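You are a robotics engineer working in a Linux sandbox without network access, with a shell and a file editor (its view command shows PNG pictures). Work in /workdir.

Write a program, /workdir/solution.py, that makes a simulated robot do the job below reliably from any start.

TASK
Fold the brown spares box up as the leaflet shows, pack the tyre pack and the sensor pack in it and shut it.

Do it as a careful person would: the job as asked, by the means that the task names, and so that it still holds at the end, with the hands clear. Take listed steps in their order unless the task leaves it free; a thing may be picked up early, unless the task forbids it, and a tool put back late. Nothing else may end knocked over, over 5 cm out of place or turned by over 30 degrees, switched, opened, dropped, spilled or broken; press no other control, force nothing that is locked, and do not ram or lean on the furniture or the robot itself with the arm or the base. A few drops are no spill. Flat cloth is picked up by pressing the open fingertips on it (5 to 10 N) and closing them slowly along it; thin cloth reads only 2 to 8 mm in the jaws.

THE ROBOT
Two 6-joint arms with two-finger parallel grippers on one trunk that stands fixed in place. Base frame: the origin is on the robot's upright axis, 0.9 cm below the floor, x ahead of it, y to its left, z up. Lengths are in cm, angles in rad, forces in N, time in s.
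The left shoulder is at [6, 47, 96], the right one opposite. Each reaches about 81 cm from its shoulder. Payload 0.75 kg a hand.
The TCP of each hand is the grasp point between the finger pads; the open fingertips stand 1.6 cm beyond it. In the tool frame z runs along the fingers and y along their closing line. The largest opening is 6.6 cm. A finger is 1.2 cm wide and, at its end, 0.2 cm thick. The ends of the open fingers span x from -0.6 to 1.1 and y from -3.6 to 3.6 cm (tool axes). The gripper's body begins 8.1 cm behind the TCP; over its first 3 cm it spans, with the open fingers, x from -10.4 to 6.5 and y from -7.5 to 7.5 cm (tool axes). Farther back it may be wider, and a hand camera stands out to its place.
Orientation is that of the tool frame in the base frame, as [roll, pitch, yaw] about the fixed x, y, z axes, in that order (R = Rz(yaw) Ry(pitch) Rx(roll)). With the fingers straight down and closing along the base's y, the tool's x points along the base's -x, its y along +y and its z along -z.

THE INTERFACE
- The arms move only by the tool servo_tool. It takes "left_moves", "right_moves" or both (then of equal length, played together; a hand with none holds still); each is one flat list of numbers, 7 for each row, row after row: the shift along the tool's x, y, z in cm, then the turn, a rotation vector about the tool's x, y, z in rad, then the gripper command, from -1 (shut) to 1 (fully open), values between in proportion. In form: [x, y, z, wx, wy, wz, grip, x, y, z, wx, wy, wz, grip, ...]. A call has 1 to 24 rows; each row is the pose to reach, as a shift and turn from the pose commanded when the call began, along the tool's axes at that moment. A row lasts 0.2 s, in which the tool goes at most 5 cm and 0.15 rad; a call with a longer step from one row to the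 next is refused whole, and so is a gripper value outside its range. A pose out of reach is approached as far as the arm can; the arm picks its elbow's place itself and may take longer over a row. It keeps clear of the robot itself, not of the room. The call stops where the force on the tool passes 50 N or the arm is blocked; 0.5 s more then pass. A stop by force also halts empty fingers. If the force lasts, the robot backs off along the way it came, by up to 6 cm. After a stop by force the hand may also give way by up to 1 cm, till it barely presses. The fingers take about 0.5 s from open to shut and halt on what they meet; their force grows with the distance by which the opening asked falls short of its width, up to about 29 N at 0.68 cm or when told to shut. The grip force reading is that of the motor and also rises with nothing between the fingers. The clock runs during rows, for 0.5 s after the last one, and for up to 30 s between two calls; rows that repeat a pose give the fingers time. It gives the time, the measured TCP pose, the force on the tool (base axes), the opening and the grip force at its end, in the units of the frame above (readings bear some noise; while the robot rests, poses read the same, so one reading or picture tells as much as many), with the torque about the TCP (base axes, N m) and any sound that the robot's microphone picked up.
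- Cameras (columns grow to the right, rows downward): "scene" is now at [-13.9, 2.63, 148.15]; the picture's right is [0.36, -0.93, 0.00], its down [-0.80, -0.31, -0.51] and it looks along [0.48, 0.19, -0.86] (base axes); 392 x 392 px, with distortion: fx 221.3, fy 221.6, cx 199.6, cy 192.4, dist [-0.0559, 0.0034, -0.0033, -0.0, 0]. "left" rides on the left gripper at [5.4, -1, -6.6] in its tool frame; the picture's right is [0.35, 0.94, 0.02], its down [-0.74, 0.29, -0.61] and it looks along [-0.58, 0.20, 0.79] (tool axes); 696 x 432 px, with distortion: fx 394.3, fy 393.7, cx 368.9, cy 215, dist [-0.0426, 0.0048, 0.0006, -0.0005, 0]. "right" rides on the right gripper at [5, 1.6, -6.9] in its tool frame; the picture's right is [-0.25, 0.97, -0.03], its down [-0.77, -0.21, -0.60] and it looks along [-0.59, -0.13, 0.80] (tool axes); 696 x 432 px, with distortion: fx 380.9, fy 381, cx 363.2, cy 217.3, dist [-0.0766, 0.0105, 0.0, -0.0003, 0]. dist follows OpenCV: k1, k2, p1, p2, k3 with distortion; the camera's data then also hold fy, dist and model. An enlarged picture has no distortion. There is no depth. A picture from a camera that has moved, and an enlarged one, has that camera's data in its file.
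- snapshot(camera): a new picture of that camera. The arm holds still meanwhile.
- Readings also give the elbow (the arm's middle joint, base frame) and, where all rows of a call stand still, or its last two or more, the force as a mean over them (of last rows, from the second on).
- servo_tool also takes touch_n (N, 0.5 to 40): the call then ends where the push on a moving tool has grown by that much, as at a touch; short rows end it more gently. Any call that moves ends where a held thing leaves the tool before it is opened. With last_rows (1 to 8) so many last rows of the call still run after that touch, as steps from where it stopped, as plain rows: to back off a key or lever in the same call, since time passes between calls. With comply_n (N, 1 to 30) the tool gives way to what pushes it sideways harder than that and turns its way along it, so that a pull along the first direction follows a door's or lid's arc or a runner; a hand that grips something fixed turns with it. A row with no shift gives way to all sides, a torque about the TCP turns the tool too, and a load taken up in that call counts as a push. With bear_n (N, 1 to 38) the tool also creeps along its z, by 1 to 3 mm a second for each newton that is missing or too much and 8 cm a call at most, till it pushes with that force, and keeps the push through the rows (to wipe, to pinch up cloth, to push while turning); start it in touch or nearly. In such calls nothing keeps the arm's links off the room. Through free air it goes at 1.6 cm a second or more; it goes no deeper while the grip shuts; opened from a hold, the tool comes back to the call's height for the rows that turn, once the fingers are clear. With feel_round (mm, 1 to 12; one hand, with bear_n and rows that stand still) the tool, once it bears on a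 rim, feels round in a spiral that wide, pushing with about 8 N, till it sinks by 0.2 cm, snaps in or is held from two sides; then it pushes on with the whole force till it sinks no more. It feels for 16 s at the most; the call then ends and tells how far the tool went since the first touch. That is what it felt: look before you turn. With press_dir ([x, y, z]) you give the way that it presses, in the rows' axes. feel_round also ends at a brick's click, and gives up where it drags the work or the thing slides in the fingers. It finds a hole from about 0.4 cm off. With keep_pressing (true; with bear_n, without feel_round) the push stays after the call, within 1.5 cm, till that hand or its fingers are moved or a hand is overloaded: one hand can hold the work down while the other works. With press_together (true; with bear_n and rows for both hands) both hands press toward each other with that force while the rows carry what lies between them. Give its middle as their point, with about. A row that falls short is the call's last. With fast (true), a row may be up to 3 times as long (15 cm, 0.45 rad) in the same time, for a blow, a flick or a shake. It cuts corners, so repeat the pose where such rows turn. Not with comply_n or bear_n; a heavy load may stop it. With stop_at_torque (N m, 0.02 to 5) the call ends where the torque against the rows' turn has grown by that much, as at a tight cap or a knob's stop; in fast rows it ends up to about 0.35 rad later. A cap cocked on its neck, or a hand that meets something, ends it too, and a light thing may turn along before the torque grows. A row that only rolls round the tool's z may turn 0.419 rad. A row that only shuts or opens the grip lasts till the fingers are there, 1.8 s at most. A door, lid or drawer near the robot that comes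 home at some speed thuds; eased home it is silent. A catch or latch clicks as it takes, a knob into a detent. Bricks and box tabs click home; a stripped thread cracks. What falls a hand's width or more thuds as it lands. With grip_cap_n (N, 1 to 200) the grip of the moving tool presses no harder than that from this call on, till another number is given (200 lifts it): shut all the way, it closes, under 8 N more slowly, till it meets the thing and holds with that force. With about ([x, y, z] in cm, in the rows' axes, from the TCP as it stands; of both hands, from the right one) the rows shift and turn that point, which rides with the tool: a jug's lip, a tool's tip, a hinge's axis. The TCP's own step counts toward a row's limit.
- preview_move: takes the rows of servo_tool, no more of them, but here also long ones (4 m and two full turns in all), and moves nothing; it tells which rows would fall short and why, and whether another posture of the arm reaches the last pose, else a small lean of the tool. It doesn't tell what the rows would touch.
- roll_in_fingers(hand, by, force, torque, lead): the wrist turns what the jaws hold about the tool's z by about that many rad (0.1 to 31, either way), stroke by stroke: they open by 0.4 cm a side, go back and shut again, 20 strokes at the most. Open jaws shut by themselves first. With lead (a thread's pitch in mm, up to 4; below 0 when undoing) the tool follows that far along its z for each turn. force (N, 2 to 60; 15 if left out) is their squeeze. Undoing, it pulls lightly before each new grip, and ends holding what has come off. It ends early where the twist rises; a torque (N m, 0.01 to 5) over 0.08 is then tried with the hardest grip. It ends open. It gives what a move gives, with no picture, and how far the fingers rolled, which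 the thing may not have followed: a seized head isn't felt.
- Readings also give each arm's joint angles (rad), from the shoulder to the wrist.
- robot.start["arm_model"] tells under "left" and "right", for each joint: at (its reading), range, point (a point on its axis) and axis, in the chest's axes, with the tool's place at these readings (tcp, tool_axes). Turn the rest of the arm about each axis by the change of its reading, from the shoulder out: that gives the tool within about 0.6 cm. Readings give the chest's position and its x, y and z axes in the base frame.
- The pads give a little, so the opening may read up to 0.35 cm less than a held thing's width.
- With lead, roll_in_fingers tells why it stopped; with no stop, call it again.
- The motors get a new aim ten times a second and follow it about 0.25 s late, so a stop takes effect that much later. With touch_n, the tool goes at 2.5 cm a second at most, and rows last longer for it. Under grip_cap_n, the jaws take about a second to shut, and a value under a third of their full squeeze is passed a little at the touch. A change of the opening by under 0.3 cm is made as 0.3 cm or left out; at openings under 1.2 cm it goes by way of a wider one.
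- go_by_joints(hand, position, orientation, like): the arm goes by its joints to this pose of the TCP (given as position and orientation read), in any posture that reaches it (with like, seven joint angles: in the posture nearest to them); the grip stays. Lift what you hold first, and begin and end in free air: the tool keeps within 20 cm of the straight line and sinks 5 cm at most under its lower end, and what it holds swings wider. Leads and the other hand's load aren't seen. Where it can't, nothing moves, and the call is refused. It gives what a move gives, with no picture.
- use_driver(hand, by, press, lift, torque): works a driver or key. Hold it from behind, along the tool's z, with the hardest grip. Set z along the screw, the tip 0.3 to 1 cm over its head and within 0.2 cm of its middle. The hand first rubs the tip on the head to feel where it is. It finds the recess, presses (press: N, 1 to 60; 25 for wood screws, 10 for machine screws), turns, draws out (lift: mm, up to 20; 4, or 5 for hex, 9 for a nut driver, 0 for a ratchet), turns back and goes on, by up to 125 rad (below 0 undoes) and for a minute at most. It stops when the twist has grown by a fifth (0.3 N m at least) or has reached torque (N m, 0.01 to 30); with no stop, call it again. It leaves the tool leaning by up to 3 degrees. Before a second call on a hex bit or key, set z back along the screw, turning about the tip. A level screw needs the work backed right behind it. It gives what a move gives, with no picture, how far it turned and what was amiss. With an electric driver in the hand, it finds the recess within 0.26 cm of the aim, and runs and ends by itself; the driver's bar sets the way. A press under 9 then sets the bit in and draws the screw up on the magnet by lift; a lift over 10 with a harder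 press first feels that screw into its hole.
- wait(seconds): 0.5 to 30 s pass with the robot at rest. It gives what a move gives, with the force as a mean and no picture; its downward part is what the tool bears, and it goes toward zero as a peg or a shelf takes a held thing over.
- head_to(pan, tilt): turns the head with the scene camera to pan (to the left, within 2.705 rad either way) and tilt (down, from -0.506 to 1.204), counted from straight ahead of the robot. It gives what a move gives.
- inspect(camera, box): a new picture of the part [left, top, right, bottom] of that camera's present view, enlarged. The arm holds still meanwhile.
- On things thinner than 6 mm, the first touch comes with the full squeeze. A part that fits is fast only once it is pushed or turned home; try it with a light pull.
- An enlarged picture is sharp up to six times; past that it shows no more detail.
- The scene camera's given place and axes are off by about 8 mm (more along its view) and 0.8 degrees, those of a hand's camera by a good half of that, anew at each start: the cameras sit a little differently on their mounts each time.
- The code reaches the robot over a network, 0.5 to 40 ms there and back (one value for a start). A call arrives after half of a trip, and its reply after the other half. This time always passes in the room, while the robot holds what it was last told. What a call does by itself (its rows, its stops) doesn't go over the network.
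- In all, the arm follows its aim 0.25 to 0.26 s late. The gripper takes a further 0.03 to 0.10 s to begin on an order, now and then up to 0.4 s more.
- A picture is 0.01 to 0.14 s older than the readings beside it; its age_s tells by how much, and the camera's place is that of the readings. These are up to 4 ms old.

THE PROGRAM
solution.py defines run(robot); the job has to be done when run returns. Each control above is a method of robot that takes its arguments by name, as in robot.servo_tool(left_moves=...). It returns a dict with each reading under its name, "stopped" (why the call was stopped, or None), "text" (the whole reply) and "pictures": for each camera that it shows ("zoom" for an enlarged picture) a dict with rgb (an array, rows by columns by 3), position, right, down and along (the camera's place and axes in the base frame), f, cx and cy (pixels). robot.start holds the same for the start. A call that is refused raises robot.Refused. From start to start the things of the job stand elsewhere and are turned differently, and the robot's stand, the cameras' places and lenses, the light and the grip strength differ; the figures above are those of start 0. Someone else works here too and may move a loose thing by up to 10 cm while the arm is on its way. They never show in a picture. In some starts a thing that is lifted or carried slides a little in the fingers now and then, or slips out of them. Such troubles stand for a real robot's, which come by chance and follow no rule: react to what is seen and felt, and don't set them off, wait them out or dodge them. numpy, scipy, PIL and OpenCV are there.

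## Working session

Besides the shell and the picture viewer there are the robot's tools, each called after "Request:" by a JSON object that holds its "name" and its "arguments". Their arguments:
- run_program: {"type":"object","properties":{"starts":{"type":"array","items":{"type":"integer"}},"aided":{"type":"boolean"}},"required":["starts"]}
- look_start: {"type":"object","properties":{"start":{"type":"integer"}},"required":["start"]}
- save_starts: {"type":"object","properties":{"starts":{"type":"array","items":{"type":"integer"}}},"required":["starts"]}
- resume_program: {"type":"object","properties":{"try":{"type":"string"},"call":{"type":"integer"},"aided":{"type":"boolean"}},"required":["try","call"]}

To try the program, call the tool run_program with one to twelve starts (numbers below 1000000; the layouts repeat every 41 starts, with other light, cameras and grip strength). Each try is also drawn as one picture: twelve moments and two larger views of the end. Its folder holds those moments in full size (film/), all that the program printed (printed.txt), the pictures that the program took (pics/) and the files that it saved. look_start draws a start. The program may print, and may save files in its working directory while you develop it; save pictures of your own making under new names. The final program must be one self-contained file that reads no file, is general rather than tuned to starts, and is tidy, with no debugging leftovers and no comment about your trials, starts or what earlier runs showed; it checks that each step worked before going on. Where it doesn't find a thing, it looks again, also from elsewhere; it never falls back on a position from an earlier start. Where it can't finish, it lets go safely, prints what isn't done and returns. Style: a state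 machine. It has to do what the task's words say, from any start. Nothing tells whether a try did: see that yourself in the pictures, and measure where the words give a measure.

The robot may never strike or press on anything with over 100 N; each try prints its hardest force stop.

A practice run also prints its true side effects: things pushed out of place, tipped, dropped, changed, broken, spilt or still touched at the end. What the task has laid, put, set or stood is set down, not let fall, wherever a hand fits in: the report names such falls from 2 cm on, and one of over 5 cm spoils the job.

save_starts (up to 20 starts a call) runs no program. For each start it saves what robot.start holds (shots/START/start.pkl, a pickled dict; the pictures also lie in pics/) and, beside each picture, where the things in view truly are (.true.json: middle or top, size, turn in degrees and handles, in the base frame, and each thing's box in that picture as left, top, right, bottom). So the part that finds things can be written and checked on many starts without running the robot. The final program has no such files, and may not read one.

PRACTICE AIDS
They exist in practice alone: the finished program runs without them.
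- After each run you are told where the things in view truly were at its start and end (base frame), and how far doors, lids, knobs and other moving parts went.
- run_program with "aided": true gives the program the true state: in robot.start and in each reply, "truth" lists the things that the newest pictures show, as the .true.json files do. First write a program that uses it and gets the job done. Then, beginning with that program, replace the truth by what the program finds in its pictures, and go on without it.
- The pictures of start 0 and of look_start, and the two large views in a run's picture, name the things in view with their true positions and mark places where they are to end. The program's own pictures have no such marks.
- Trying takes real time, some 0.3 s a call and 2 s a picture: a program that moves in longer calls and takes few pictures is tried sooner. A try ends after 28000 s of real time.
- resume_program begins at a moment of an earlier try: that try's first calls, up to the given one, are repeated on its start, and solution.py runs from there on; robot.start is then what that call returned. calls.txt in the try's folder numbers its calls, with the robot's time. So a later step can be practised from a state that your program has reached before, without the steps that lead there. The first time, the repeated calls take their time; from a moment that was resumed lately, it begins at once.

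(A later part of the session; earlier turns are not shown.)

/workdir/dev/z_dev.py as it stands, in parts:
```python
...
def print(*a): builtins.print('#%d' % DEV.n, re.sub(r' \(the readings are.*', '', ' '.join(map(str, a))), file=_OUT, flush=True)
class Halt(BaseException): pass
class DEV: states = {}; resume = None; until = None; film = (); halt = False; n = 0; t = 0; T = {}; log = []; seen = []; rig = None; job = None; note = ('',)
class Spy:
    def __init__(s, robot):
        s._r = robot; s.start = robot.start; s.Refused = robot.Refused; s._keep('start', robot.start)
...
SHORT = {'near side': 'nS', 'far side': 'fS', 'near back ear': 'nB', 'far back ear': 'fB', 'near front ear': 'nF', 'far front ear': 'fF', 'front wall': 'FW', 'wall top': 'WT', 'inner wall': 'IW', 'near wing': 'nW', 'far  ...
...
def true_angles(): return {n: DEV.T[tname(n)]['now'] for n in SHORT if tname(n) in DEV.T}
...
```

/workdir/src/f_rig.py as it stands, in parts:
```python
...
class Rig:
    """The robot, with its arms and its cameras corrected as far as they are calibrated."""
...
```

```bash
cd /workdir && cut -c1-200 runs/094_start9/out.txt | head -80; grep -n "roll\|lock\|click" runs/092_*/out.txt | cut -c1-170
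```

```text
#436 nS=80 fS=77 nB=89 fB=90 nF=86(88) fF=84(82) FW=31 WT=64 nW=17 fW=13 LID=24 at 42.6 -11.9 5 > roll
#443     nF=88 fF=82 r d[0.1 0.1 0.1] F[-7 -1  5]
#445     r d[0.  0.4 0.2] F[-8 -2  4]
#447     fF=85 FW=75 r d[0.1 0.1 0.3] F[-6 -4  6]
#449     fS=79 nF=94 fF=95 FW=85 WT=61 r d[-0.2  0.7  0.2] F[ 7 -1 -7]
#451     nS=81 nF=102 fF=104 FW=91 r d[-0.2  0.4  0.2] F[ 1 -4 -7]
#453     r d[-0.2  0.4  0.2] F[ 1 -3 -6]
#455     nS=86 fS=85 nF=105 fF=108 WT=74 IW=9 r d[-0.1  0.3  0.6] F[-5 -6  3]
#457     nF=90 fF=92 FW=87 WT=62 IW=2 r d[-0.1  0.2 -0.2] F[-8 -4  4]
#459     nF=94 fF=97 FW=90 WT=65 r d[-0.1  0.4 -0. ] F[-1 -4 -5]
#461     nS=87 fS=87 nF=97 WT=77 IW=3 r d[-0.2  0.4  0. ] F[ 0 -3 -4]
#463     nS=89 fS=89 WT=88 IW=5 r d[-0.1  0.3  0.1] F[ 0 -3 -3]
#465     nS=91 fS=91 nF=95 fF=95 WT=97 IW=10 r d[-0.   0.2  0.2] F[-7 -5  4]
#467     nF=94 WT=99 IW=28 r d[0.1 0.3 0.4] F[-8 -7  7]
#469     fF=93 IW=48 r d[0.  0.5 0.1] F[-7 -6  7]
#471     nS=90 fS=90 nF=90 fF=90 WT=93 IW=67 r d[-0.   0.3  0.3] F[-3 -2  0]
#473     r d[-0.1  0.3  0.3] F[ 3  4 -7]
#475     WT=76 IW=94 r d[0.  0.4 0.5] F[ 1  4 -1]
#477     WT=69 IW=111 moved[0.1 0.2 0.5] r d[0.1 0.  0.6] F[ 9  7 -2]
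#479     r d[0.2 0.1 0.6] F[ 5  4 -2]
#481     WT=73 IW=84 r d[0.4 0.4 0.7] F[ 3  3 -2]
#483     IW=96 r d[0.4 0.2 0.7] F[ 5  5 -3]
#485     WT=75 r d[0.5 0.2 1.4] F[-2  0 32]
#487     IW=84 r d[0.3 0.3 0.7] F[-2  0 -6]
#489     WT=77 IW=92 r d[0.4 0.3 0.9] F[ 0  0 -1]
#491     r d[0.4 0.3 1.7] F[-9 -5 38]
#493     IW=82 r d[0.2 0.4 0.4] F[ 2  3 -3]
#495     IW=92 r d[0.3 0.3 0.5] F[ 1  1 -4]
#497     moved[0.1 0.2 0.9] r d[0.3 0.3 1.4] F[-1  1 37]
#499     WT=80 IW=87 r d[0.1 0.4 0.7] F[-5 -3  1]
#509 nS=88 fS=86 FW=51 WT=58 IW=56 > roll
#509 sim 746 real 104 cpu 10
runs/092_start1/out.txt:21:#422 FW=29 WT=58 > roll
runs/092_start1/out.txt:22:#447   MSG ['heard: click, click']
runs/092_start11/out.txt:21:#418 FW=29 WT=45 IW=9 > roll
runs/092_start11/out.txt:22:#448   MSG ['heard: click, click']
runs/092_start3/out.txt:19:#389 FW=30 WT=56 > roll
runs/092_start3/out.txt:20:#419   MSG ['heard: click, click']
runs/092_start4/out.txt:21:#419 FW=29 WT=66 > roll
runs/092_start4/out.txt:22:#461 nS=90 fS=86 FW=51 WT=60 IW=55 at 40.2 -7.6 -2 > roll
runs/092_start4/out.txt:23:#503 IW=57 > roll
runs/092_start4/out.txt:24:#532   MSG ['heard: click, click']
runs/092_start53/out.txt:21:#409 FW=29 WT=58 > roll
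runs/092_start53/out.txt:22:#437   MSG ['heard: click, click']
runs/092_start7/out.txt:26:#420 FW=28 WT=46 IW=9 > roll
runs/092_start7/out.txt:27:#451   MSG ['heard: click, click']
runs/092_start8/out.txt:24:#454 > roll
runs/092_start8/out.txt:25:#486   MSG ['heard: click, click']
runs/092_start9/out.txt:22:#432 > roll
runs/092_start9/out.txt:23:#476 nS=88 fS=86 FW=51 WT=58 IW=56 at 42.7 -11.4 6 > roll
runs/092_start9/out.txt:24:#518 at 43.0 -11.0 7 > roll
runs/092_start9/out.txt:25:#560 IW=59 at 43.0 -10.7 8 > roll
```

```bash
cd /workdir && cat src/c_box.py
```

```text
# ---------------------------------------------------------------- the box

CARD = 0.3
HALF_BASE = 8.65
SIDE_HEIGHT = 5.27
EAR_HINGE = 8.3
WALL_HEIGHT = 5.3
WALL_TOP = 0.68
INNER_WALL = 5.02
LID_LENGTH = 16.25
HALF_LID = 8.2
WING_WIDTH = 4.42
LID_HINGE = HALF_BASE + WALL_HEIGHT
FLAP_HINGE = LID_HINGE + LID_LENGTH
FLAP_WIDTH = 4.3
TABS = 2
ACROSS = {'near': -1, 'far': 1}
ALONG = {'front': -1, 'back': 1}


@dataclass(frozen=True)
class Panel:
    """A panel as it lies in the flat blank. Its outline begins and ends on its crease."""
    parent: str
    outward: np.ndarray
    outline: np.ndarray

    def rim(self, spacing=0.35):
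        """Points along the outline in the middle of the card, and the outline's direction."""
        points, directions = [], []
        for a, b in zip(self.outline[:-1], self.outline[1:]):
            length = norm(b - a)
            for reach in np.arange(0.3, length - 0.25, spacing):
                points.append(a + (b - a) * reach / length)
                directions.append((b - a) / length)
        return np.array(points), np.array(directions)


def cut_blank():
    def panel(parent, outward, corners, flip=(1, 1)):
        return Panel(parent, outward, np.c_[np.array(corners) * flip, [CARD / 2] * len(corners)])

    def mirrored(*half):
        return [*half, *((-u, v) for u, v in reversed(half))]

    panels = {
        'base': panel('', EY, mirrored((8.65, -8.65), (8.65, 8.65))),
        'front wall': panel('base', -EY, mirrored((8.77, -8.65), (8.77, -13.97))),
        'wall top': panel('front wall', -EY, mirrored((8.35, -13.97), (8.35, -14.65))),
        'inner wall': panel('wall top', -EY, mirrored(
            (8.35, -14.65), (8.08, -19.67), (6.5, -19.67), (6.3, -19.97), (3.2, -19.97),
            (3, -19.67))),
        'back wall': panel('base', EY, mirrored((8.62, 8.65), (8.62, 13.95))),
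        'lid': panel('back wall', EY, mirrored((8.2, 13.95), (8.2, 30.2))),
        'flap': panel('lid', EY, mirrored((7.67, 30.2), (6.5, 34.5))),
    }
    for side, s in ACROSS.items():
        panels[f'{side} side'] = panel(
            'base', s * EX, [(8.65, -8.3), (13.92, -8.3), (13.92, 8.3), (8.65, 8.3)], (s, 1))
        panels[f'{side} wing'] = panel(
            'lid', s * EX, [(8.2, 29.4), (12.62, 27.7), (12.62, 19.45), (11.1, 16.5),
                            (10, 15.35), (9.15, 14.75), (8.2, 14.55)], (s, 1))
        for end, e in ALONG.items():
            panels[f'{side} {end} ear'] = panel(
                f'{side} side', e * EY,
                [(8.97, 8.3), (8.97, 14.25), (12.75, 14.25), (13.73, 12.35), (13.73, 8.3)], (s, e))
    return panels


PANELS = cut_blank()
RIMS = {name: panel.rim() for name, panel in PANELS.items()}
CHART_CELLS, CHART_CORNER = 25, vec(-15, -21)


def chart_blank():
    """A raster of the flat blank that holds each panel's number, counted from 1."""
    chart = np.zeros((57 * CHART_CELLS, 30 * CHART_CELLS), np.uint8)
    for number, panel in enumerate(PANELS.values(), 1):
        corners = np.round((panel.outline[:, :2] - CHART_CORNER) * CHART_CELLS)
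        cv2.fillPoly(chart, [corners.astype(np.int32)], number)
    return chart


def charted(points):
    """The number of the panel that lies at these points of the flat blank, or 0."""
    cells = (points[..., :2] - CHART_CORNER) * CHART_CELLS
    cells = np.clip(cells + 0.5, 0, np.array(CHART.shape[::-1]) - 1).astype(int)
    return CHART[cells[..., 1], cells[..., 0]]


def top_edges():
    """Points on the flat blank's upper cut edges, and their directions with the card to the left."""
    points, directions = (np.concatenate(part) for part in zip(*RIMS.values()))
    left, right = (charted(points + way * np.cross(EZ, directions)) > 0 for way in (0.15, -0.15))
    parts = [(points[left != right], np.where(left[:, None], directions, -directions)[left != right])]
    for a, b in ((2.93, 6.55), (-6.55, -2.93)):
        slot = np.c_[[(a, -7.72), (b, -7.72), (b, -8.16), (a, -8.16)], [CARD / 2] * 4]
        parts.append(Panel('', EY, slot).rim())
    points, directions = (np.concatenate(part) for part in zip(*parts))
    return points + CARD / 2 * EZ, directions


CHART = chart_blank()
TOP_EDGES = top_edges()


def carried_by(name):
    """A panel and all that turn with it."""
    return [name] + [carried for child, panel in PANELS.items() if panel.parent == name
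                     for carried in carried_by(child)]


class Box:
    """The box at a place, with each crease folded by an angle."""

    def __init__(self, place, angles=None):
        self.place = place
        self.angles = {**dict.fromkeys(PANELS, 0.0), **(angles or {})}
        self.frames = {'': place}
        for name, panel in PANELS.items():
            self.frames[name] = self.frames[panel.parent] @ Frame.hinged(
                panel.outline[0], np.cross(panel.outward, EZ), self.angles[name])

    def at(self, place):
        return Box(place, self.angles)

    def folded(self, angles):
        return Box(self.place, {**self.angles, **angles})

    def rims(self, names=PANELS):
        """Points on the panels' outlines, with the outline's direction and the panel's normal."""
        parts = [(self.frames[name](RIMS[name][0]), RIMS[name][1] @ self.frames[name].R.T,
                  np.tile(self.frames[name].R[:, 2], (len(RIMS[name][0]), 1))) for name in names]
        return [np.concatenate(part) for part in zip(*parts)]

    def depth(self, eye, targets):
        """Where the rays from the eye meet card, in parts of the way to the targets, or inf."""
        nearest = np.full(targets.shape[:-1], np.inf)
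        for number, name in enumerate(PANELS, 1):
            start = self.frames[name].local(eye)
            rays = self.frames[name].local(targets) - start
            for face in (0, CARD):
                part = (face - start[2]) / (rays[..., 2] + 1e-9)
                met = (charted(start + part[..., None] * rays) == number) & (part > 0)
                nearest = np.where(met, np.minimum(part, nearest), nearest)
        return nearest

    def silhouette(self, eye, names=PANELS):
        """Points of these panels on the box's outline as the eye sees it, and the way out."""
        points, directions, normals = self.rims(names)
        across = np.cross(directions, points - eye)
        across /= norm(across)[:, None]
        free = [np.isinf(self.depth(eye, points + way * vec(0.25, 0.5, 0.8)[:, None, None] * across))
                .all(0) for way in (1, -1)]
        out = np.where(free[0][:, None], across, -across)
        points = points + CARD / 2 * normals * np.sign((normals * out).sum(1))[:, None]
        return points[free[0] != free[1]], out[free[0] != free[1]]
```

```bash
cd /workdir && cat > dev/x5.py <<'EOF'

def show(robot, tag, r):
    robot.inspect(camera='scene', box=[150,110,330,290])
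    T=true_angles(); print(tag, 'w %.2f g %.1f' % (r['right_width'], r['right_grasp_force']), r['right_force'], *['%s=%.1f' % (SHORT[n], T.get(n,-1)) for n in ('front wall','wall top','inner wall','near front ear')])
def main(robot):
    DEV.rig=Rig(robot)
    for cap in DEV.caps:
        r=robot.servo_tool(right_moves=[0,0,0,0,0,0,-1]*8, grip_cap_n=cap); show(robot, cap, r)
EOF
dev/rs - - "DEV.caps=(200,18,12,8,6,4,3,2,1,4,6,8,12)" x5.py
```

```text
(no output)
```

Request:
{"name": "resume_program", "arguments": {"try": "094_start9", "call": 479, "aided": true}}

```text
start 9: the program ran to its end; ended at 741 s after 26 calls; force stops 0; side effects: spares box is still touched; spares box front is still touched; spares box inner is still touched; picture: runs/095_start9/film.png
truly, at the start (base frame, cm): brown spares box middle [38.7, 4.1, 74.6], turned 15.0 degrees; tyre pack middle [52.1, -16.0, 75.3], turned 43.0 degrees; brown spares box inside top [38.6, 4.3, 74.7], turned 15.0 degrees; sensor pack middle [45.8, -27.7, 75.4], turned 82.0 degrees; brown spares box back wall middle [35.8, 15.1, 74.6], turned to -0.0 degrees (shut 90.0, open 0.0); brown spares box left back ear middle [24.9, 12.2, 74.6], turned to 0.0 degrees (shut 90.0, open 0.0); brown spares box left side middle [27.7, 1.3, 74.6], turned to -0.0 degrees (shut 90.0, open 0.0); brown spares box lid middle [33.1, 25.5, 74.6], turned to 0.0 degrees (shut 90.0, open 0.0); brown spares box right back ear middle [46.8, 17.9, 74.6], turned to 0.0 degrees (shut 90.0, open 0.0); brown spares box left lid wing middle [23.1, 23.3, 74.6], turned to 0.0 degrees (shut 90.0, open 0.0); brown spares box right side middle [49.6, 7.0, 74.6], turned to 0.0 degrees (shut 90.0, open 0.0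); brown spares box right lid wing middle [42.9, 28.5, 74.6], turned to 0.0 degrees (shut 90.0, open 0.0); brown spares box inner wall middle [43.0, -12.6, 74.6], turned to -0.0 degrees (shut 90.0, open 0.0); brown spares box left front ear middle [30.6, -9.6, 74.6], turned to -0.0 degrees (shut 90.0, open 0.0); brown spares box front wall middle [41.5, -6.8, 74.6], turned to -0.0 degrees (shut 90.0, open 0.0); brown spares box wall top middle [42.3, -9.7, 74.6], turned to -0.0 degrees (shut 90.0, open 0.0)
truly, at the end (base frame, cm): brown spares box middle [43.5, -11.9, 74.6], turned 5.0 degrees; tyre pack middle [35.2, -38.2, 75.3], turned 17.0 degrees; brown spares box inside top [43.5, -11.7, 74.7], turned 5.0 degrees; sensor pack middle [53.2, -35.2, 75.4], turned 14.0 degrees; brown spares box inner wall middle [44.2, -19.9, 77.5], turned to 107.2 degrees (shut 90.0, open 0.0); brown spares box front wall middle [44.3, -20.5, 77.3], turned to 89.9 degrees (shut 90.0, open 0.0); brown spares box wall top middle [44.2, -20.2, 80.0], turned to 73.0 degrees (shut 90.0, open 0.0); brown spares box left back ear middle [37.0, -4.1, 77.3], turned to 88.3 degrees (shut 90.0, open 0.0); brown spares box back wall middle [42.4, -0.6, 74.6], turned to 0.0 degrees (shut 90.0, open 0.0); brown spares box left side middle [34.8, -12.7, 77.3], turned to 88.9 degrees (shut 90.0, open 0.0); brown spares box right side middle [52.2, -11.1, 77.3], turned to 88.5 degrees (shut 90.0, open 0.0); brown spares box lid middle [41.5, 9.4, 78.0], turned to 24.5 degrees (shut 90.0, open 0.0); brown spares box left lid wing middle [31.4, 8.5, 78.7], turned to 16.8 degrees (shut 90.0, open 0.0); brown spares box right lid wing middle [51.7, 10.4, 78.5], turned to 12.8 degrees (shut 90.0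, open 0.0); brown spares box lid flap middle [40.7, 18.7, 82.3], turned to 1.2 degrees (shut 90.0, open 0.0); spares box leaflet middle [63.8, 29.7, 87.7], turned -82.0 degrees
truly, parts that move: brown spares box back wall turns from 90 (shut) to 0 (open) degrees: -0 at the start, -0 to -0 on the way, 0 at the end; brown spares box left back ear turns from 90 (shut) to 0 (open) degrees: 0 at the start, 0 to 88.3 on the way, 88.3 at the end; brown spares box left side turns from 90 (shut) to 0 (open) degrees: -0 at the start, -0 to 91.4 on the way, 88.9 at the end; brown spares box lid turns from 90 (shut) to 0 (open) degrees: 0 at the start, 0 to 24.5 on the way, 24.5 at the end; brown spares box right back ear turns from 90 (shut) to 0 (open) degrees: 0 at the start, 0 to 0 on the way, 0 at the end; brown spares box left lid wing turns from 90 (shut) to 0 (open) degrees: 0 at the start, 0 to 16.8 on the way, 16.8 at the end; brown spares box right side turns from 90 (shut) to 0 (open) degrees: 0 at the start, 0 to 91.4 on the way, 88.5 at the end; brown spares box right lid wing turns from 90 (shut) to 0 (open) degrees: 0 at the start, 0 to 12.8 on the way, 12.8 at the end
```

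```bash
cd /workdir && dev/o
```

```text
== 095_start9
#2 200 w 0.87 g 9.6 [4.4, 4.9, -2.0] FW=90.0 WT=69.2 IW=110.8 nF=89.6
#4 18 w 0.85 g 15.7 [8.9, 7.8, -0.8] FW=90.0 WT=69.2 IW=110.8 nF=89.6
#6 12 w 0.85 g 13.9 [8.3, 8.3, -2.0] FW=90.0 WT=69.3 IW=110.8 nF=89.6
#8 8 w 0.88 g 7.1 [8.6, 7.8, -2.3] FW=90.0 WT=69.3 IW=110.7 nF=89.6
#10 6 w 0.88 g 7.2 [9.0, 7.7, -1.7] FW=90.0 WT=69.4 IW=110.6 nF=89.6
#12 4 w 0.91 g 3.8 [8.9, 7.6, -1.5] FW=89.9 WT=70.6 IW=109.4 nF=89.6
#14 3 w 0.91 g 4.0 [8.2, 7.5, -0.4] FW=89.9 WT=70.9 IW=109.2 nF=89.6
#16 2 w 0.91 g 4.2 [9.0, 8.6, -0.6] FW=89.9 WT=71.1 IW=109.0 nF=89.6
#18 1 w 0.91 g 3.6 [9.3, 7.9, -1.2] FW=89.9 WT=72.2 IW=107.9 nF=89.6
#20 4 w 0.92 g 3.1 [8.2, 7.5, -0.3] FW=89.9 WT=72.5 IW=107.6 nF=89.6
#22 6 w 0.92 g 3.5 [9.6, 6.7, -1.0] FW=89.9 WT=72.7 IW=107.4 nF=89.6
#24 8 w 0.90 g 5.9 [7.8, 8.4, -0.6] FW=89.9 WT=72.8 IW=107.4 nF=89.6
#26 12 w 0.87 g 12.2 [5.2, 4.7, -1.8] FW=89.9 WT=73.0 IW=107.2 nF=89.6
#26 sim 741 real 37 cpu 1
```

```bash
cd /workdir && cat > dev/x5.py <<'EOF'

def show(robot, tag, r):
    robot.inspect(camera='scene', box=[150,110,330,290])
    T=true_angles(); print(tag, 'z %.2f w %.2f g %.1f' % (r['right_position'][2], r['right_width'], r['right_grasp_force']), r['right_force'], *['%s=%.1f' % (SHORT[n], T.get(n,-1)) for n in ('front wall','wall top','inner wall')])
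def main(robot):
    DEV.rig=Rig(robot)
    for cap,dz in DEV.caps:
        r=robot.servo_tool(right_moves=[0,0,dz,0,0,0,-1]*(3 if dz else 8), grip_cap_n=cap); show(robot, (cap,dz), r)
EOF
dev/rs - - "DEV.caps=[(4,0)]+[(4,.35)]*7" x5.py
```

```text
(no output)
```

Request:
{"name": "resume_program", "arguments": {"try": "094_start9", "call": 479, "aided": true}}

```text
start 9: the program ran to its end; ended at 723 s after 16 calls; force stops 0; side effects: spares box is still touched; spares box front is still touched; spares box inner is still touched; picture: runs/096_start9/film.png
truly, at the start (base frame, cm): brown spares box middle [38.7, 4.1, 74.6], turned 15.0 degrees; tyre pack middle [52.1, -16.0, 75.3], turned 43.0 degrees; brown spares box inside top [38.6, 4.3, 74.7], turned 15.0 degrees; sensor pack middle [45.8, -27.7, 75.4], turned 82.0 degrees; brown spares box back wall middle [35.8, 15.1, 74.6], turned to -0.0 degrees (shut 90.0, open 0.0); brown spares box left back ear middle [24.9, 12.2, 74.6], turned to 0.0 degrees (shut 90.0, open 0.0); brown spares box left side middle [27.7, 1.3, 74.6], turned to -0.0 degrees (shut 90.0, open 0.0); brown spares box lid middle [33.1, 25.5, 74.6], turned to 0.0 degrees (shut 90.0, open 0.0); brown spares box right back ear middle [46.8, 17.9, 74.6], turned to 0.0 degrees (shut 90.0, open 0.0); brown spares box left lid wing middle [23.1, 23.3, 74.6], turned to 0.0 degrees (shut 90.0, open 0.0); brown spares box right side middle [49.6, 7.0, 74.6], turned to 0.0 degrees (shut 90.0, open 0.0); brown spares box right lid wing middle [42.9, 28.5, 74.6], turned to 0.0 degrees (shut 90.0, open 0.0); brown spares box inner wall middle [43.0, -12.6, 74.6], turned to -0.0 degrees (shut 90.0, open 0.0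); brown spares box left front ear middle [30.6, -9.6, 74.6], turned to -0.0 degrees (shut 90.0, open 0.0); brown spares box front wall middle [41.5, -6.8, 74.6], turned to -0.0 degrees (shut 90.0, open 0.0); brown spares box wall top middle [42.3, -9.7, 74.6], turned to -0.0 degrees (shut 90.0, open 0.0)
truly, at the end (base frame, cm): brown spares box middle [43.8, -11.7, 74.6], turned 7.0 degrees; tyre pack middle [35.2, -38.2, 75.3], turned 17.0 degrees; brown spares box inside top [43.8, -11.5, 74.7], turned 7.0 degrees; sensor pack middle [53.2, -35.2, 75.4], turned 14.0 degrees; brown spares box inner wall middle [44.7, -19.6, 77.5], turned to 110.9 degrees (shut 90.0, open 0.0); brown spares box front wall middle [44.8, -20.3, 77.3], turned to 90.0 degrees (shut 90.0, open 0.0); brown spares box wall top middle [44.8, -19.9, 80.0], turned to 69.1 degrees (shut 90.0, open 0.0); brown spares box left back ear middle [37.1, -4.0, 77.3], turned to 88.3 degrees (shut 90.0, open 0.0); brown spares box back wall middle [42.5, -0.4, 74.6], turned to 0.0 degrees (shut 90.0, open 0.0); brown spares box left side middle [35.2, -12.7, 77.3], turned to 88.9 degrees (shut 90.0, open 0.0); brown spares box right side middle [52.5, -10.7, 77.3], turned to 88.3 degrees (shut 90.0, open 0.0); brown spares box lid middle [41.4, 9.6, 78.0], turned to 24.5 degrees (shut 90.0, open 0.0); brown spares box left lid wing middle [31.2, 8.5, 78.7], turned to 16.8 degrees (shut 90.0, open 0.0); brown spares box right lid wing middle [51.5, 10.9, 78.5], turned to 12.8 degrees (shut 90.0, open 0.0); brown spares box lid flap middle [40.3, 18.9, 82.3], turned to 1.2 degrees (shut 90.0, open 0.0); spares box leaflet middle [63.8, 29.7, 87.7], turned -82.0 degrees
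truly, parts that move: brown spares box back wall turns from 90 (shut) to 0 (open) degrees: -0 at the start, -0 to -0 on the way, 0 at the end; brown spares box left back ear turns from 90 (shut) to 0 (open) degrees: 0 at the start, 0 to 88.3 on the way, 88.3 at the end; brown spares box left side turns from 90 (shut) to 0 (open) degrees: -0 at the start, -0 to 88.9 on the way, 88.9 at the end; brown spares box lid turns from 90 (shut) to 0 (open) degrees: 0 at the start, 0 to 24.5 on the way, 24.5 at the end; brown spares box right back ear turns from 90 (shut) to 0 (open) degrees: 0 at the start, 0 to 0 on the way, 0 at the end; brown spares box left lid wing turns from 90 (shut) to 0 (open) degrees: 0 at the start, 0 to 16.8 on the way, 16.8 at the end; brown spares box right side turns from 90 (shut) to 0 (open) degrees: 0 at the start, 0 to 88.3 on the way, 88.3 at the end; brown spares box right lid wing turns from 90 (shut) to 0 (open) degrees: 0 at the start, 0 to 12.8 on the way, 12.8 at the end
```

```bash
cd /workdir && dev/o
```

```text
== 096_start9
#2 (4, 0) z 78.06 w 0.83 g 22.0 [8.4, 7.7, -0.9] FW=90.0 WT=69.1 IW=110.9
#4 (4, 0.35) z 78.06 w 0.83 g 22.7 [2.3, 2.8, 0.4] FW=90.0 WT=69.1 IW=110.9
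#6 (4, 0.35) z 78.06 w 0.83 g 23.0 [-5.9, -3.2, 0.5] FW=90.0 WT=69.0 IW=111.0
#8 (4, 0.35) z 78.06 w 0.83 g 22.7 [-5.6, -3.8, 2.2] FW=90.0 WT=69.0 IW=111.0
#10 (4, 0.35) z 78.07 w 0.83 g 22.6 [-8.5, -5.6, 7.1] FW=90.0 WT=69.0 IW=111.0
#12 (4, 0.35) z 78.04 w 0.84 g 23.3 [-10.0, -8.2, 11.5] FW=90.0 WT=69.0 IW=111.0
#14 (4, 0.35) z 78.03 w 0.84 g 23.1 [-10.0, -7.0, 16.9] FW=90.0 WT=69.0 IW=111.0
#16 (4, 0.35) z 78.05 w 0.84 g 23.7 [-12.1, -7.7, 20.0] FW=90.0 WT=69.1 IW=110.9
#16 sim 723 real 17 cpu 1
```

```bash
cd /workdir && cat > dev/x5.py <<'EOF'

def show(robot, tag, r):
    robot.inspect(camera='scene', box=[150,110,330,290])
    T=true_angles(); print(tag, 'z %.2f w %.2f g %.1f' % (r['right_position'][2], r['right_width'], r['right_grasp_force']), r['right_force'], *['%s=%.1f' % (SHORT[n], T.get(n,-1)) for n in ('front wall','wall top','inner wall')])
def main(robot):
    DEV.rig=Rig(robot)
    for cap,w,dz in DEV.caps:
        r=robot.servo_tool(right_moves=[0,0,dz,0,0,0,w/3.3-1]*(3 if dz else 8), grip_cap_n=cap); show(robot, (cap,w,dz), r)
EOF
dev/rs - - "DEV.caps=[(200,.75,0)]+[(200,.75,.6)]*4" x5.py
```

```text
(no output)
```

Request:
{"name": "resume_program", "arguments": {"try": "094_start9", "call": 479, "aided": true}}

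```text
start 9: the program ran to its end; ended at 720 s after 10 calls; force stops 0; side effects: spares box is still touched; spares box front is still touched; spares box inner is still touched; picture: runs/097_start9/film.png
truly, at the start (base frame, cm): brown spares box middle [38.7, 4.1, 74.6], turned 15.0 degrees; tyre pack middle [52.1, -16.0, 75.3], turned 43.0 degrees; brown spares box inside top [38.6, 4.3, 74.7], turned 15.0 degrees; sensor pack middle [45.8, -27.7, 75.4], turned 82.0 degrees; brown spares box back wall middle [35.8, 15.1, 74.6], turned to -0.0 degrees (shut 90.0, open 0.0); brown spares box left back ear middle [24.9, 12.2, 74.6], turned to 0.0 degrees (shut 90.0, open 0.0); brown spares box left side middle [27.7, 1.3, 74.6], turned to -0.0 degrees (shut 90.0, open 0.0); brown spares box lid middle [33.1, 25.5, 74.6], turned to 0.0 degrees (shut 90.0, open 0.0); brown spares box right back ear middle [46.8, 17.9, 74.6], turned to 0.0 degrees (shut 90.0, open 0.0); brown spares box left lid wing middle [23.1, 23.3, 74.6], turned to 0.0 degrees (shut 90.0, open 0.0); brown spares box right side middle [49.6, 7.0, 74.6], turned to 0.0 degrees (shut 90.0, open 0.0); brown spares box right lid wing middle [42.9, 28.5, 74.6], turned to 0.0 degrees (shut 90.0, open 0.0); brown spares box inner wall middle [43.0, -12.6, 74.6], turned to -0.0 degrees (shut 90.0, open 0.0); brown spares box left front ear middle [30.6, -9.6, 74.6], turned to -0.0 degrees (shut 90.0, open 0.0); brown spares box front wall middle [41.5, -6.8, 74.6], turned to -0.0 degrees (shut 90.0, open 0.0); brown spares box wall top middle [42.3, -9.7, 74.6], turned to -0.0 degrees (shut 90.0, open 0.0)
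truly, at the end (base frame, cm): brown spares box middle [43.8, -11.7, 74.6], turned 7.0 degrees; tyre pack middle [35.2, -38.2, 75.3], turned 17.0 degrees; brown spares box inside top [43.8, -11.5, 74.7], turned 7.0 degrees; sensor pack middle [53.2, -35.2, 75.4], turned 14.0 degrees; brown spares box inner wall middle [44.7, -19.6, 77.5], turned to 110.7 degrees (shut 90.0, open 0.0); brown spares box front wall middle [44.8, -20.3, 77.3], turned to 90.0 degrees (shut 90.0, open 0.0); brown spares box wall top middle [44.8, -19.9, 80.0], turned to 69.4 degrees (shut 90.0, open 0.0); brown spares box left back ear middle [37.1, -4.0, 77.3], turned to 88.3 degrees (shut 90.0, open 0.0); brown spares box back wall middle [42.5, -0.4, 74.6], turned to 0.0 degrees (shut 90.0, open 0.0); brown spares box left side middle [35.2, -12.7, 77.3], turned to 88.9 degrees (shut 90.0, open 0.0); brown spares box right side middle [52.5, -10.7, 77.3], turned to 88.3 degrees (shut 90.0, open 0.0); brown spares box lid middle [41.4, 9.6, 78.0], turned to 24.5 degrees (shut 90.0, open 0.0); brown spares box left lid wing middle [31.3, 8.5, 78.7], turned to 16.8 degrees (shut 90.0, open 0.0); brown spares box right lid wing middle [51.5, 10.9, 78.5], turned to 12.8 degrees (shut 90.0, open 0.0); brown spares box lid flap middle [40.3, 18.9, 82.3], turned to 1.2 degrees (shut 90.0, open 0.0); spares box leaflet middle [63.8, 29.7, 87.7], turned -82.0 degrees
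truly, parts that move: brown spares box back wall turns from 90 (shut) to 0 (open) degrees: -0 at the start, -0 to -0 on the way, 0 at the end; brown spares box left back ear turns from 90 (shut) to 0 (open) degrees: 0 at the start, 0 to 88.3 on the way, 88.3 at the end; brown spares box left side turns from 90 (shut) to 0 (open) degrees: -0 at the start, -0 to 88.9 on the way, 88.9 at the end; brown spares box lid turns from 90 (shut) to 0 (open) degrees: 0 at the start, 0 to 24.5 on the way, 24.5 at the end; brown spares box right back ear turns from 90 (shut) to 0 (open) degrees: 0 at the start, 0 to 0 on the way, 0 at the end; brown spares box left lid wing turns from 90 (shut) to 0 (open) degrees: 0 at the start, 0 to 16.8 on the way, 16.8 at the end; brown spares box right side turns from 90 (shut) to 0 (open) degrees: 0 at the start, 0 to 88.3 on the way, 88.3 at the end; brown spares box right lid wing turns from 90 (shut) to 0 (open) degrees: 0 at the start, 0 to 12.8 on the way, 12.8 at the end
```

```bash
cd /workdir && dev/o
```

```text
== 097_start9
#2 (200, 0.75, 0) z 78.06 w 0.83 g 22.0 [8.4, 7.7, -0.9] FW=90.0 WT=69.1 IW=110.9
#4 (200, 0.75, 0.6) z 78.05 w 0.83 g 23.2 [-6.1, -2.4, 0.4] FW=90.0 WT=69.1 IW=111.0
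#6 (200, 0.75, 0.6) z 78.05 w 0.83 g 23.0 [-8.0, -4.7, 4.6] FW=90.0 WT=69.0 IW=111.0
#8 (200, 0.75, 0.6) z 78.03 w 0.84 g 22.2 [-11.8, -8.2, 12.2] FW=90.0 WT=69.0 IW=111.0
#10 (200, 0.75, 0.6) z 78.03 w 0.84 g 23.7 [-12.2, -8.0, 19.6] FW=90.0 WT=69.4 IW=110.7
#10 sim 720 real 11 cpu 1
```

```bash
cd /workdir && sed -i "s/print(tag, 'z/print(tag, str(r['stopped'])[:20], 'z/" dev/x5.py && dev/rs - - "DEV.caps=sum([[(c,1.6,0),(c,0,0),(c,0,0),(c,0,.9),(c,0,.9),(c,0,.6),(c,1.6,0),(c,1.6,-2.4)] for c in (5,9,13)],[])" x5.py
```

```text
(no output)
```

Request:
{"name": "resume_program", "arguments": {"try": "094_start9", "call": 479, "aided": true}}

```text
start 9: the program ran to its end; ended at 757 s after 48 calls; force stops 0; side effects: spares box is still touched; picture: runs/098_start9/film.png
truly, at the start (base frame, cm): brown spares box middle [38.7, 4.1, 74.6], turned 15.0 degrees; tyre pack middle [52.1, -16.0, 75.3], turned 43.0 degrees; brown spares box inside top [38.6, 4.3, 74.7], turned 15.0 degrees; sensor pack middle [45.8, -27.7, 75.4], turned 82.0 degrees; brown spares box back wall middle [35.8, 15.1, 74.6], turned to -0.0 degrees (shut 90.0, open 0.0); brown spares box left back ear middle [24.9, 12.2, 74.6], turned to 0.0 degrees (shut 90.0, open 0.0); brown spares box left side middle [27.7, 1.3, 74.6], turned to -0.0 degrees (shut 90.0, open 0.0); brown spares box lid middle [33.1, 25.5, 74.6], turned to 0.0 degrees (shut 90.0, open 0.0); brown spares box right back ear middle [46.8, 17.9, 74.6], turned to 0.0 degrees (shut 90.0, open 0.0); brown spares box left lid wing middle [23.1, 23.3, 74.6], turned to 0.0 degrees (shut 90.0, open 0.0); brown spares box right side middle [49.6, 7.0, 74.6], turned to 0.0 degrees (shut 90.0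, open 0.0); brown spares box right lid wing middle [42.9, 28.5, 74.6], turned to 0.0 degrees (shut 90.0, open 0.0); brown spares box inner wall middle [43.0, -12.6, 74.6], turned to -0.0 degrees (shut 90.0, open 0.0); brown spares box left front ear middle [30.6, -9.6, 74.6], turned to -0.0 degrees (shut 90.0, open 0.0); brown spares box front wall middle [41.5, -6.8, 74.6], turned to -0.0 degrees (shut 90.0, open 0.0); brown spares box wall top middle [42.3, -9.7, 74.6], turned to -0.0 degrees (shut 90.0, open 0.0)
truly, at the end (base frame, cm): brown spares box middle [44.2, -11.4, 74.6], turned 8.0 degrees; tyre pack middle [35.2, -38.2, 75.3], turned 17.0 degrees; brown spares box inside top [44.1, -11.3, 74.7], turned 8.0 degrees; sensor pack middle [53.2, -35.2, 75.4], turned 14.0 degrees; brown spares box inner wall middle [45.3, -19.3, 77.4], turned to 98.7 degrees (shut 90.0, open 0.0); brown spares box front wall middle [45.4, -20.0, 77.3], turned to 89.5 degrees (shut 90.0, open 0.0); brown spares box wall top middle [45.4, -19.7, 80.0], turned to 80.4 degrees (shut 90.0, open 0.0); brown spares box left back ear middle [37.2, -4.0, 77.3], turned to 88.3 degrees (shut 90.0, open 0.0); brown spares box back wall middle [42.5, -0.2, 74.6], turned to 0.0 degrees (shut 90.0, open 0.0); brown spares box left side middle [35.5, -12.7, 77.3], turned to 88.9 degrees (shut 90.0, open 0.0); brown spares box right side middle [52.8, -10.2, 77.3], turned to 88.7 degrees (shut 90.0, open 0.0); brown spares box lid middle [41.0, 9.7, 78.0], turned to 24.5 degrees (shut 90.0, open 0.0); brown spares box left lid wing middle [31.0, 8.3, 78.7], turned to 16.8 degrees (shut 90.0, open 0.0); brown spares box right lid wing middle [51.1, 11.3, 78.5], turned to 12.8 degrees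 (shut 90.0, open 0.0); brown spares box lid flap middle [39.7, 19.0, 82.3], turned to 1.2 degrees (shut 90.0, open 0.0); spares box leaflet middle [63.8, 29.7, 87.7], turned -82.0 degrees
truly, parts that move: brown spares box back wall turns from 90 (shut) to 0 (open) degrees: -0 at the start, -0 to -0 on the way, 0 at the end; brown spares box left back ear turns from 90 (shut) to 0 (open) degrees: 0 at the start, 0 to 88.3 on the way, 88.3 at the end; brown spares box left side turns from 90 (shut) to 0 (open) degrees: -0 at the start, -0 to 88.9 on the way, 88.9 at the end; brown spares box lid turns from 90 (shut) to 0 (open) degrees: 0 at the start, 0 to 24.5 on the way, 24.5 at the end; brown spares box right back ear turns from 90 (shut) to 0 (open) degrees: 0 at the start, 0 to 0 on the way, 0 at the end; brown spares box left lid wing turns from 90 (shut) to 0 (open) degrees: 0 at the start, 0 to 16.8 on the way, 16.8 at the end; brown spares box right side turns from 90 (shut) to 0 (open) degrees: 0 at the start, 0 to 88.7 on the way, 88.7 at the end; brown spares box right lid wing turns from 90 (shut) to 0 (open) degrees: 0 at the start, 0 to 12.8 on the way, 12.8 at the end
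```

```bash
cd /workdir && dev/o
```

```text
== 098_start9
#2 (5, 1.6, 0) None z 78.36 w 1.57 g 0.3 [3.4, 3.1, -4.5] FW=89.5 WT=70.5 IW=104.1
#4 (5, 0, 0) None z 78.34 w 1.20 g 6.6 [5.5, 6.4, -0.6] FW=89.5 WT=70.4 IW=104.2
#6 (5, 0, 0) None z 78.34 w 1.20 g 6.6 [6.1, 6.5, -0.4] FW=89.5 WT=70.4 IW=104.3
#8 (5, 0, 0.9) None z 78.33 w 1.20 g 6.5 [-5.8, -2.9, 3.4] FW=89.5 WT=70.4 IW=104.3
#10 (5, 0, 0.9) None z 78.31 w 1.20 g 6.8 [-11.8, -7.0, 14.5] FW=89.5 WT=70.4 IW=104.3
#12 (5, 0, 0.6) None z 77.97 w 1.20 g 4.9 [-4.1, -2.2, 13.0] FW=89.6 WT=69.8 IW=105.8
#14 (5, 1.6, 0) None z 77.97 w 1.58 g 0.0 [2.2, 1.7, -0.4] FW=89.6 WT=69.8 IW=105.8
#16 (5, 1.6, -2.4) None z 78.31 w 1.62 g 1.0 [8.1, 5.0, -7.5] FW=89.6 WT=69.8 IW=105.8
#18 (9, 1.6, 0) None z 78.33 w 1.61 g 0.8 [6.2, 6.8, -6.9] FW=89.6 WT=69.8 IW=105.8
#20 (9, 0, 0) None z 78.39 w 1.04 g 8.6 [2.2, 2.7, -1.6] FW=89.7 WT=69.7 IW=107.4
#22 (9, 0, 0) None z 78.38 w 0.99 g 7.1 [3.4, 2.4, -2.3] FW=89.8 WT=69.5 IW=108.7
#24 (9, 0, 0.9) None z 78.37 w 0.99 g 6.9 [-0.1, 2.0, 4.2] FW=89.8 WT=69.5 IW=108.7
#26 (9, 0, 0.9) None z 78.32 w 0.99 g 7.0 [-9.1, -5.1, 15.7] FW=89.8 WT=69.6 IW=108.7
#28 (9, 0, 0.6) None z 78.13 w 1.04 g 8.1 [-10.9, -8.1, 19.2] FW=89.8 WT=69.6 IW=108.7
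#30 (9, 1.6, 0) None z 78.13 w 1.61 g 0.0 [2.9, 1.7, -0.4] FW=89.8 WT=69.6 IW=108.7
#32 (9, 1.6, -2.4) None z 78.21 w 1.62 g 0.4 [2.7, 2.5, -6.2] FW=89.8 WT=69.6 IW=108.6
#34 (13, 1.6, 0) None z 78.21 w 1.62 g 0.8 [3.6, 2.0, -5.5] FW=89.8 WT=69.6 IW=108.6
#36 (13, 0, 0) None z 78.24 w 0.88 g 13.7 [2.7, 3.3, -1.2] FW=89.9 WT=71.4 IW=108.7
#38 (13, 0, 0) None z 78.24 w 0.88 g 13.6 [3.0, 4.2, -1.8] FW=89.9 WT=71.5 IW=108.6
#40 (13, 0, 0.9) None z 78.23 w 0.88 g 13.5 [-2.4, -0.1, 3.2] FW=89.9 WT=71.4 IW=108.7
#42 (13, 0, 0.9) None z 78.19 w 0.90 g 13.9 [-9.6, -5.5, 13.9] FW=89.9 WT=71.7 IW=108.4
#44 (13, 0, 0.6) None z 78.13 w 0.91 g 14.3 [-10.8, -7.5, 19.5] FW=89.7 WT=76.5 IW=103.8
#45   MSG ['heard: click, click']
#46 (13, 1.6, 0) None z 78.16 w 1.61 g 0.1 [2.8, 2.5, -0.6] FW=89.5 WT=80.4 IW=98.7
#48 (13, 1.6, -2.4) None z 78.54 w 1.61 g 0.1 [9.4, 6.5, -6.6] FW=89.5 WT=80.4 IW=98.7
#48 sim 757 real 66 cpu 1
```

```bash
cd /workdir && cat > dev/x6.py <<'EOF'

def main(robot):
    DEV.rig=Rig(robot)
    for cap,rows in DEV.caps:
        r=robot.servo_tool(right_moves=[x for w,dz in rows for x in (0,0,dz,0,0,0,w/3.3-1)], grip_cap_n=cap); show(robot, (cap,rows[-1]), r)
EOF
dev/rs - - "DEV.caps=[(200,[(0,1),(0,2),(0,3),(0,3),(0,3),(0,3),(1.3,3.1),(1.3,3.2),(1.3,3.3),(1.3,3.3)]),(200,[(2,-1),(2,-2),(2,-3),(2,-3)])]" x5.py x6.py
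```

```text
(no output)
```

Request:
{"name": "resume_program", "arguments": {"try": "094_start9", "call": 479, "aided": true}}

```text
start 9: the program ran to its end; ended at 717 s after 4 calls; force stops 0; side effects: spares box is still touched; picture: runs/099_start9/film.png
truly, at the start (base frame, cm): brown spares box middle [38.7, 4.1, 74.6], turned 15.0 degrees; tyre pack middle [52.1, -16.0, 75.3], turned 43.0 degrees; brown spares box inside top [38.6, 4.3, 74.7], turned 15.0 degrees; sensor pack middle [45.8, -27.7, 75.4], turned 82.0 degrees; brown spares box back wall middle [35.8, 15.1, 74.6], turned to -0.0 degrees (shut 90.0, open 0.0); brown spares box left back ear middle [24.9, 12.2, 74.6], turned to 0.0 degrees (shut 90.0, open 0.0); brown spares box left side middle [27.7, 1.3, 74.6], turned to -0.0 degrees (shut 90.0, open 0.0); brown spares box lid middle [33.1, 25.5, 74.6], turned to 0.0 degrees (shut 90.0, open 0.0); brown spares box right back ear middle [46.8, 17.9, 74.6], turned to 0.0 degrees (shut 90.0, open 0.0); brown spares box left lid wing middle [23.1, 23.3, 74.6], turned to 0.0 degrees (shut 90.0, open 0.0); brown spares box right side middle [49.6, 7.0, 74.6], turned to 0.0 degrees (shut 90.0, open 0.0); brown spares box right lid wing middle [42.9, 28.5, 74.6], turned to 0.0 degrees (shut 90.0, open 0.0); brown spares box inner wall middle [43.0, -12.6, 74.6], turned to -0.0 degrees (shut 90.0, open 0.0); brown spares box left front ear middle [30.6, -9.6, 74.6], turned to -0.0 degrees (shut 90.0, open 0.0); brown spares box front wall middle [41.5, -6.8, 74.6], turned to -0.0 degrees (shut 90.0, open 0.0); brown spares box wall top middle [42.3, -9.7, 74.6], turned to -0.0 degrees (shut 90.0, open 0.0)
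truly, at the end (base frame, cm): brown spares box middle [44.0, -11.5, 74.6], turned 7.0 degrees; tyre pack middle [35.2, -38.2, 75.3], turned 17.0 degrees; brown spares box inside top [44.0, -11.3, 74.7], turned 7.0 degrees; sensor pack middle [53.2, -35.2, 75.4], turned 14.0 degrees; brown spares box front wall middle [45.1, -20.1, 77.3], turned to 89.5 degrees (shut 90.0, open 0.0); brown spares box inner wall middle [45.0, -19.4, 77.4], turned to 97.9 degrees (shut 90.0, open 0.0); brown spares box wall top middle [45.1, -19.8, 79.9], turned to 81.2 degrees (shut 90.0, open 0.0); brown spares box left back ear middle [37.2, -3.9, 77.3], turned to 88.3 degrees (shut 90.0, open 0.0); brown spares box back wall middle [42.6, -0.3, 74.6], turned to 0.0 degrees (shut 90.0, open 0.0); brown spares box left side middle [35.4, -12.6, 77.3], turned to 88.9 degrees (shut 90.0, open 0.0); brown spares box right side middle [52.7, -10.4, 77.3], turned to 88.7 degrees (shut 90.0, open 0.0); brown spares box lid middle [41.3, 9.7, 78.0], turned to 24.7 degrees (shut 90.0, open 0.0); brown spares box left lid wing middle [31.2, 8.5, 78.7], turned to 16.8 degrees (shut 90.0, open 0.0); brown spares box right lid wing middle [51.4, 11.1, 78.6], turned to 12.8 degrees (shut 90.0, open 0.0); brown spares box lid flap middle [40.1, 19.0, 82.4], turned to 1.2 degrees (shut 90.0, open 0.0); spares box leaflet middle [63.8, 29.7, 87.7], turned -82.0 degrees
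truly, parts that move: brown spares box back wall turns from 90 (shut) to 0 (open) degrees: -0 at the start, -0 to -0 on the way, 0 at the end; brown spares box left back ear turns from 90 (shut) to 0 (open) degrees: 0 at the start, 0 to 88.3 on the way, 88.3 at the end; brown spares box left side turns from 90 (shut) to 0 (open) degrees: -0 at the start, -0 to 88.9 on the way, 88.9 at the end; brown spares box lid turns from 90 (shut) to 0 (open) degrees: 0 at the start, 0 to 24.7 on the way, 24.7 at the end; brown spares box right back ear turns from 90 (shut) to 0 (open) degrees: 0 at the start, 0 to 0 on the way, 0 at the end; brown spares box left lid wing turns from 90 (shut) to 0 (open) degrees: 0 at the start, 0 to 16.8 on the way, 16.8 at the end; brown spares box right side turns from 90 (shut) to 0 (open) degrees: 0 at the start, 0 to 88.7 on the way, 88.7 at the end; brown spares box right lid wing turns from 90 (shut) to 0 (open) degrees: 0 at the start, 0 to 12.8 on the way, 12.8 at the end
```

```bash
cd /workdir && dev/o
```

```text
== 099_start9
#1   MSG ['heard: click, click']
#2 (200, (1.3, 3.3)) None z 76.41 w 1.25 g 0.1 [-5.0, -2.1, 5.4] FW=89.5 WT=80.8 IW=98.3
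#4 (200, (2, -3)) None z 78.04 w 2.04 g 0.1 [7.4, 5.9, -6.2] FW=89.5 WT=81.2 IW=97.9
#4 sim 717 real 6 cpu 0
```

```bash
cd /workdir && for r in runs/092_*; do echo -n "$r: "; grep -B0 -A1 "> shift" $r/out.txt | grep -v '^--' | sed -E 's/[a-zA-Z]+=[-0-9()]+ //g' | cut -c1-70 | tr '\n' '|'; grep -m1 " at " $r/out.txt | cut -c1-24; done; cut -c1-150 runs/093_start10/out.txt | head -30
```

```text
runs/092_start0: #87 at 38.0 28.1 23 > cl
runs/092_start1: #119 > shift 42 -12 6|#132 at 42.7 -11.8 7 ERR[-0.07  0.22 -0.04] > calibrate t[ 39. -41.]|#273 at 43.0 -13.2 3 > shift 40 -8 0|#285 at 40.0 -7.2 0 > far side|#87 at 46.8 10.3 -8 > cl
runs/092_start10: #117 > shift 40 -16 18|#122 shift: stopped in row 4 (left hand): the force on the tool passed|#85 at 27.4 10.9 5 > cle
runs/092_start11: #116 > shift 42 -12 6|#129 at 43.2 -11.6 11 ERR[-0.15  0.24 -0.11] > calibrate t[ 58. -35.]|#250 at 43.8 -12.3 10 > shift 42 -10 0|#260 at 42.9 -9.5 2 > near side lift|#475 > shift 41 -6 6|#485 at 41.5 -6.0 6 > far wing|#84 at 37.6 11.1 25 > cl
runs/092_start13: #117 > shift 42 -12 6|#130 at 42.5 -11.7 5 ERR[-0.04  0.22  0.06] > calibrate t[ 52. -39.]|#228 at 42.8 -12.5 4 > shift 42 -12 6|#238 at 42.6 -11.6 6 > far side lift|#85 at 32.1 9.0 -16 > cl
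runs/092_start2: #118 > shift 36 -16 12|#131 at 36.6 -16.0 13 ERR[-0.06  0.25 -0.35] > calibrate t[ 60. -25.]|#86 at 30.3 18.6 6 > cle
runs/092_start3: #103 > shift 44 -8 0|#115 at 43.9 -8.0 0 > calibrate t[ 30. -33.]|#428 > shift 39 -6 -6|#440 at 39.0 -6.0 -6 > near wing|#88 at 41.8 2.2 -11 > cl
runs/092_start4: #115 > shift 42 -12 6|#127 at 43.0 -12.0 6 ERR[-0.04  0.24  0.19] > calibrate t[ 54. -40.]|#268 at 43.6 -13.0 5 ERR[ 0.27 -0.18 -0.24] > shift 40 -8 0|#280 at 39.9 -7.4 1 > far side|#84 at 43.5 7.2 15 > cle
runs/092_start53: #117 > shift 40 -8 0|#130 at 41.3 -7.2 -1 > calibrate t[ 54. -34.]|#446 at 41.8 -7.2 -1 > shift 40 -8 0|#456 at 40.4 -7.8 -0 > near wing|#85 at 49.1 21.4 -15 > c
runs/092_start7: #117 > shift 38 -14 12|#130 at 37.0 -14.2 11 > calibrate t[ 55. -37.]|#247 at 38.1 -14.6 13 > shift 42 -12 6|#259 at 43.9 -11.2 8 > near side lift|#516 at 44.6 -10.4 6 > shift 39 -8 12|#528 at 39.0 -7.9 11 > far wing|#85 at 35.5 15.9 11 > cl
runs/092_start8: #117 > shift 34 0 -6|#129 at 34.3 0.0 -7 > calibrate t[ 33. -30.]|#245 at 34.7 -0.4 -8 > shift 41 12 -6|#257 at 41.2 12.3 -6 > near side lift|#409 > shift 39 -6 -6|#421 at 39.3 -6.0 -5 > front|#525 at 39.4 -6.2 -5 > shift 38 0 -12|#537 at 37.6 -0.2 -12 > lid|#86 at 35.2 9.8 -29 > cl
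runs/092_start9: #116 at 37.7 4.7 14 > shift 39 -10 12|#128 at 39.0 -10.0 12 > calibrate t[ 37. -38.]|#249 at 40.1 -10.6 13 ERR[-0.11 -0.22  0.13] > shift 42 -12 6|#259 at 43.5 -11.5 7 > near side lift|#85 at 38.1 4.3 14 > cle
#121 at 27.4 10.8 5 > shift 40 -16 18
#131     l d[-0.1 -0.2  0.3] F[-2  9 18]
#133     l d[-0.1 -0.2  0.3] F[-2  3 15]
#135     l d[-0.1 -0.2  0.3] F[-3  5 19]
#137     l d[-0.1 -0.2  0.3] F[ 0  2 25]
#139     l d[-0.1 -0.2  0.3] F[ 1  2 24]
#142     l d[-9.1 27.8  0.3] F[-8 11 16]
#144     l d[-9.1 27.6  0.3] F[-1  0  4]
#144 shift: stopped in row 1 (left hand): the force on the tool passed its limit at 50 N
#145     l d[-9.1 27.6  0.3] F[-1  0  4]
#145 sim 153 real 23 cpu 8
```

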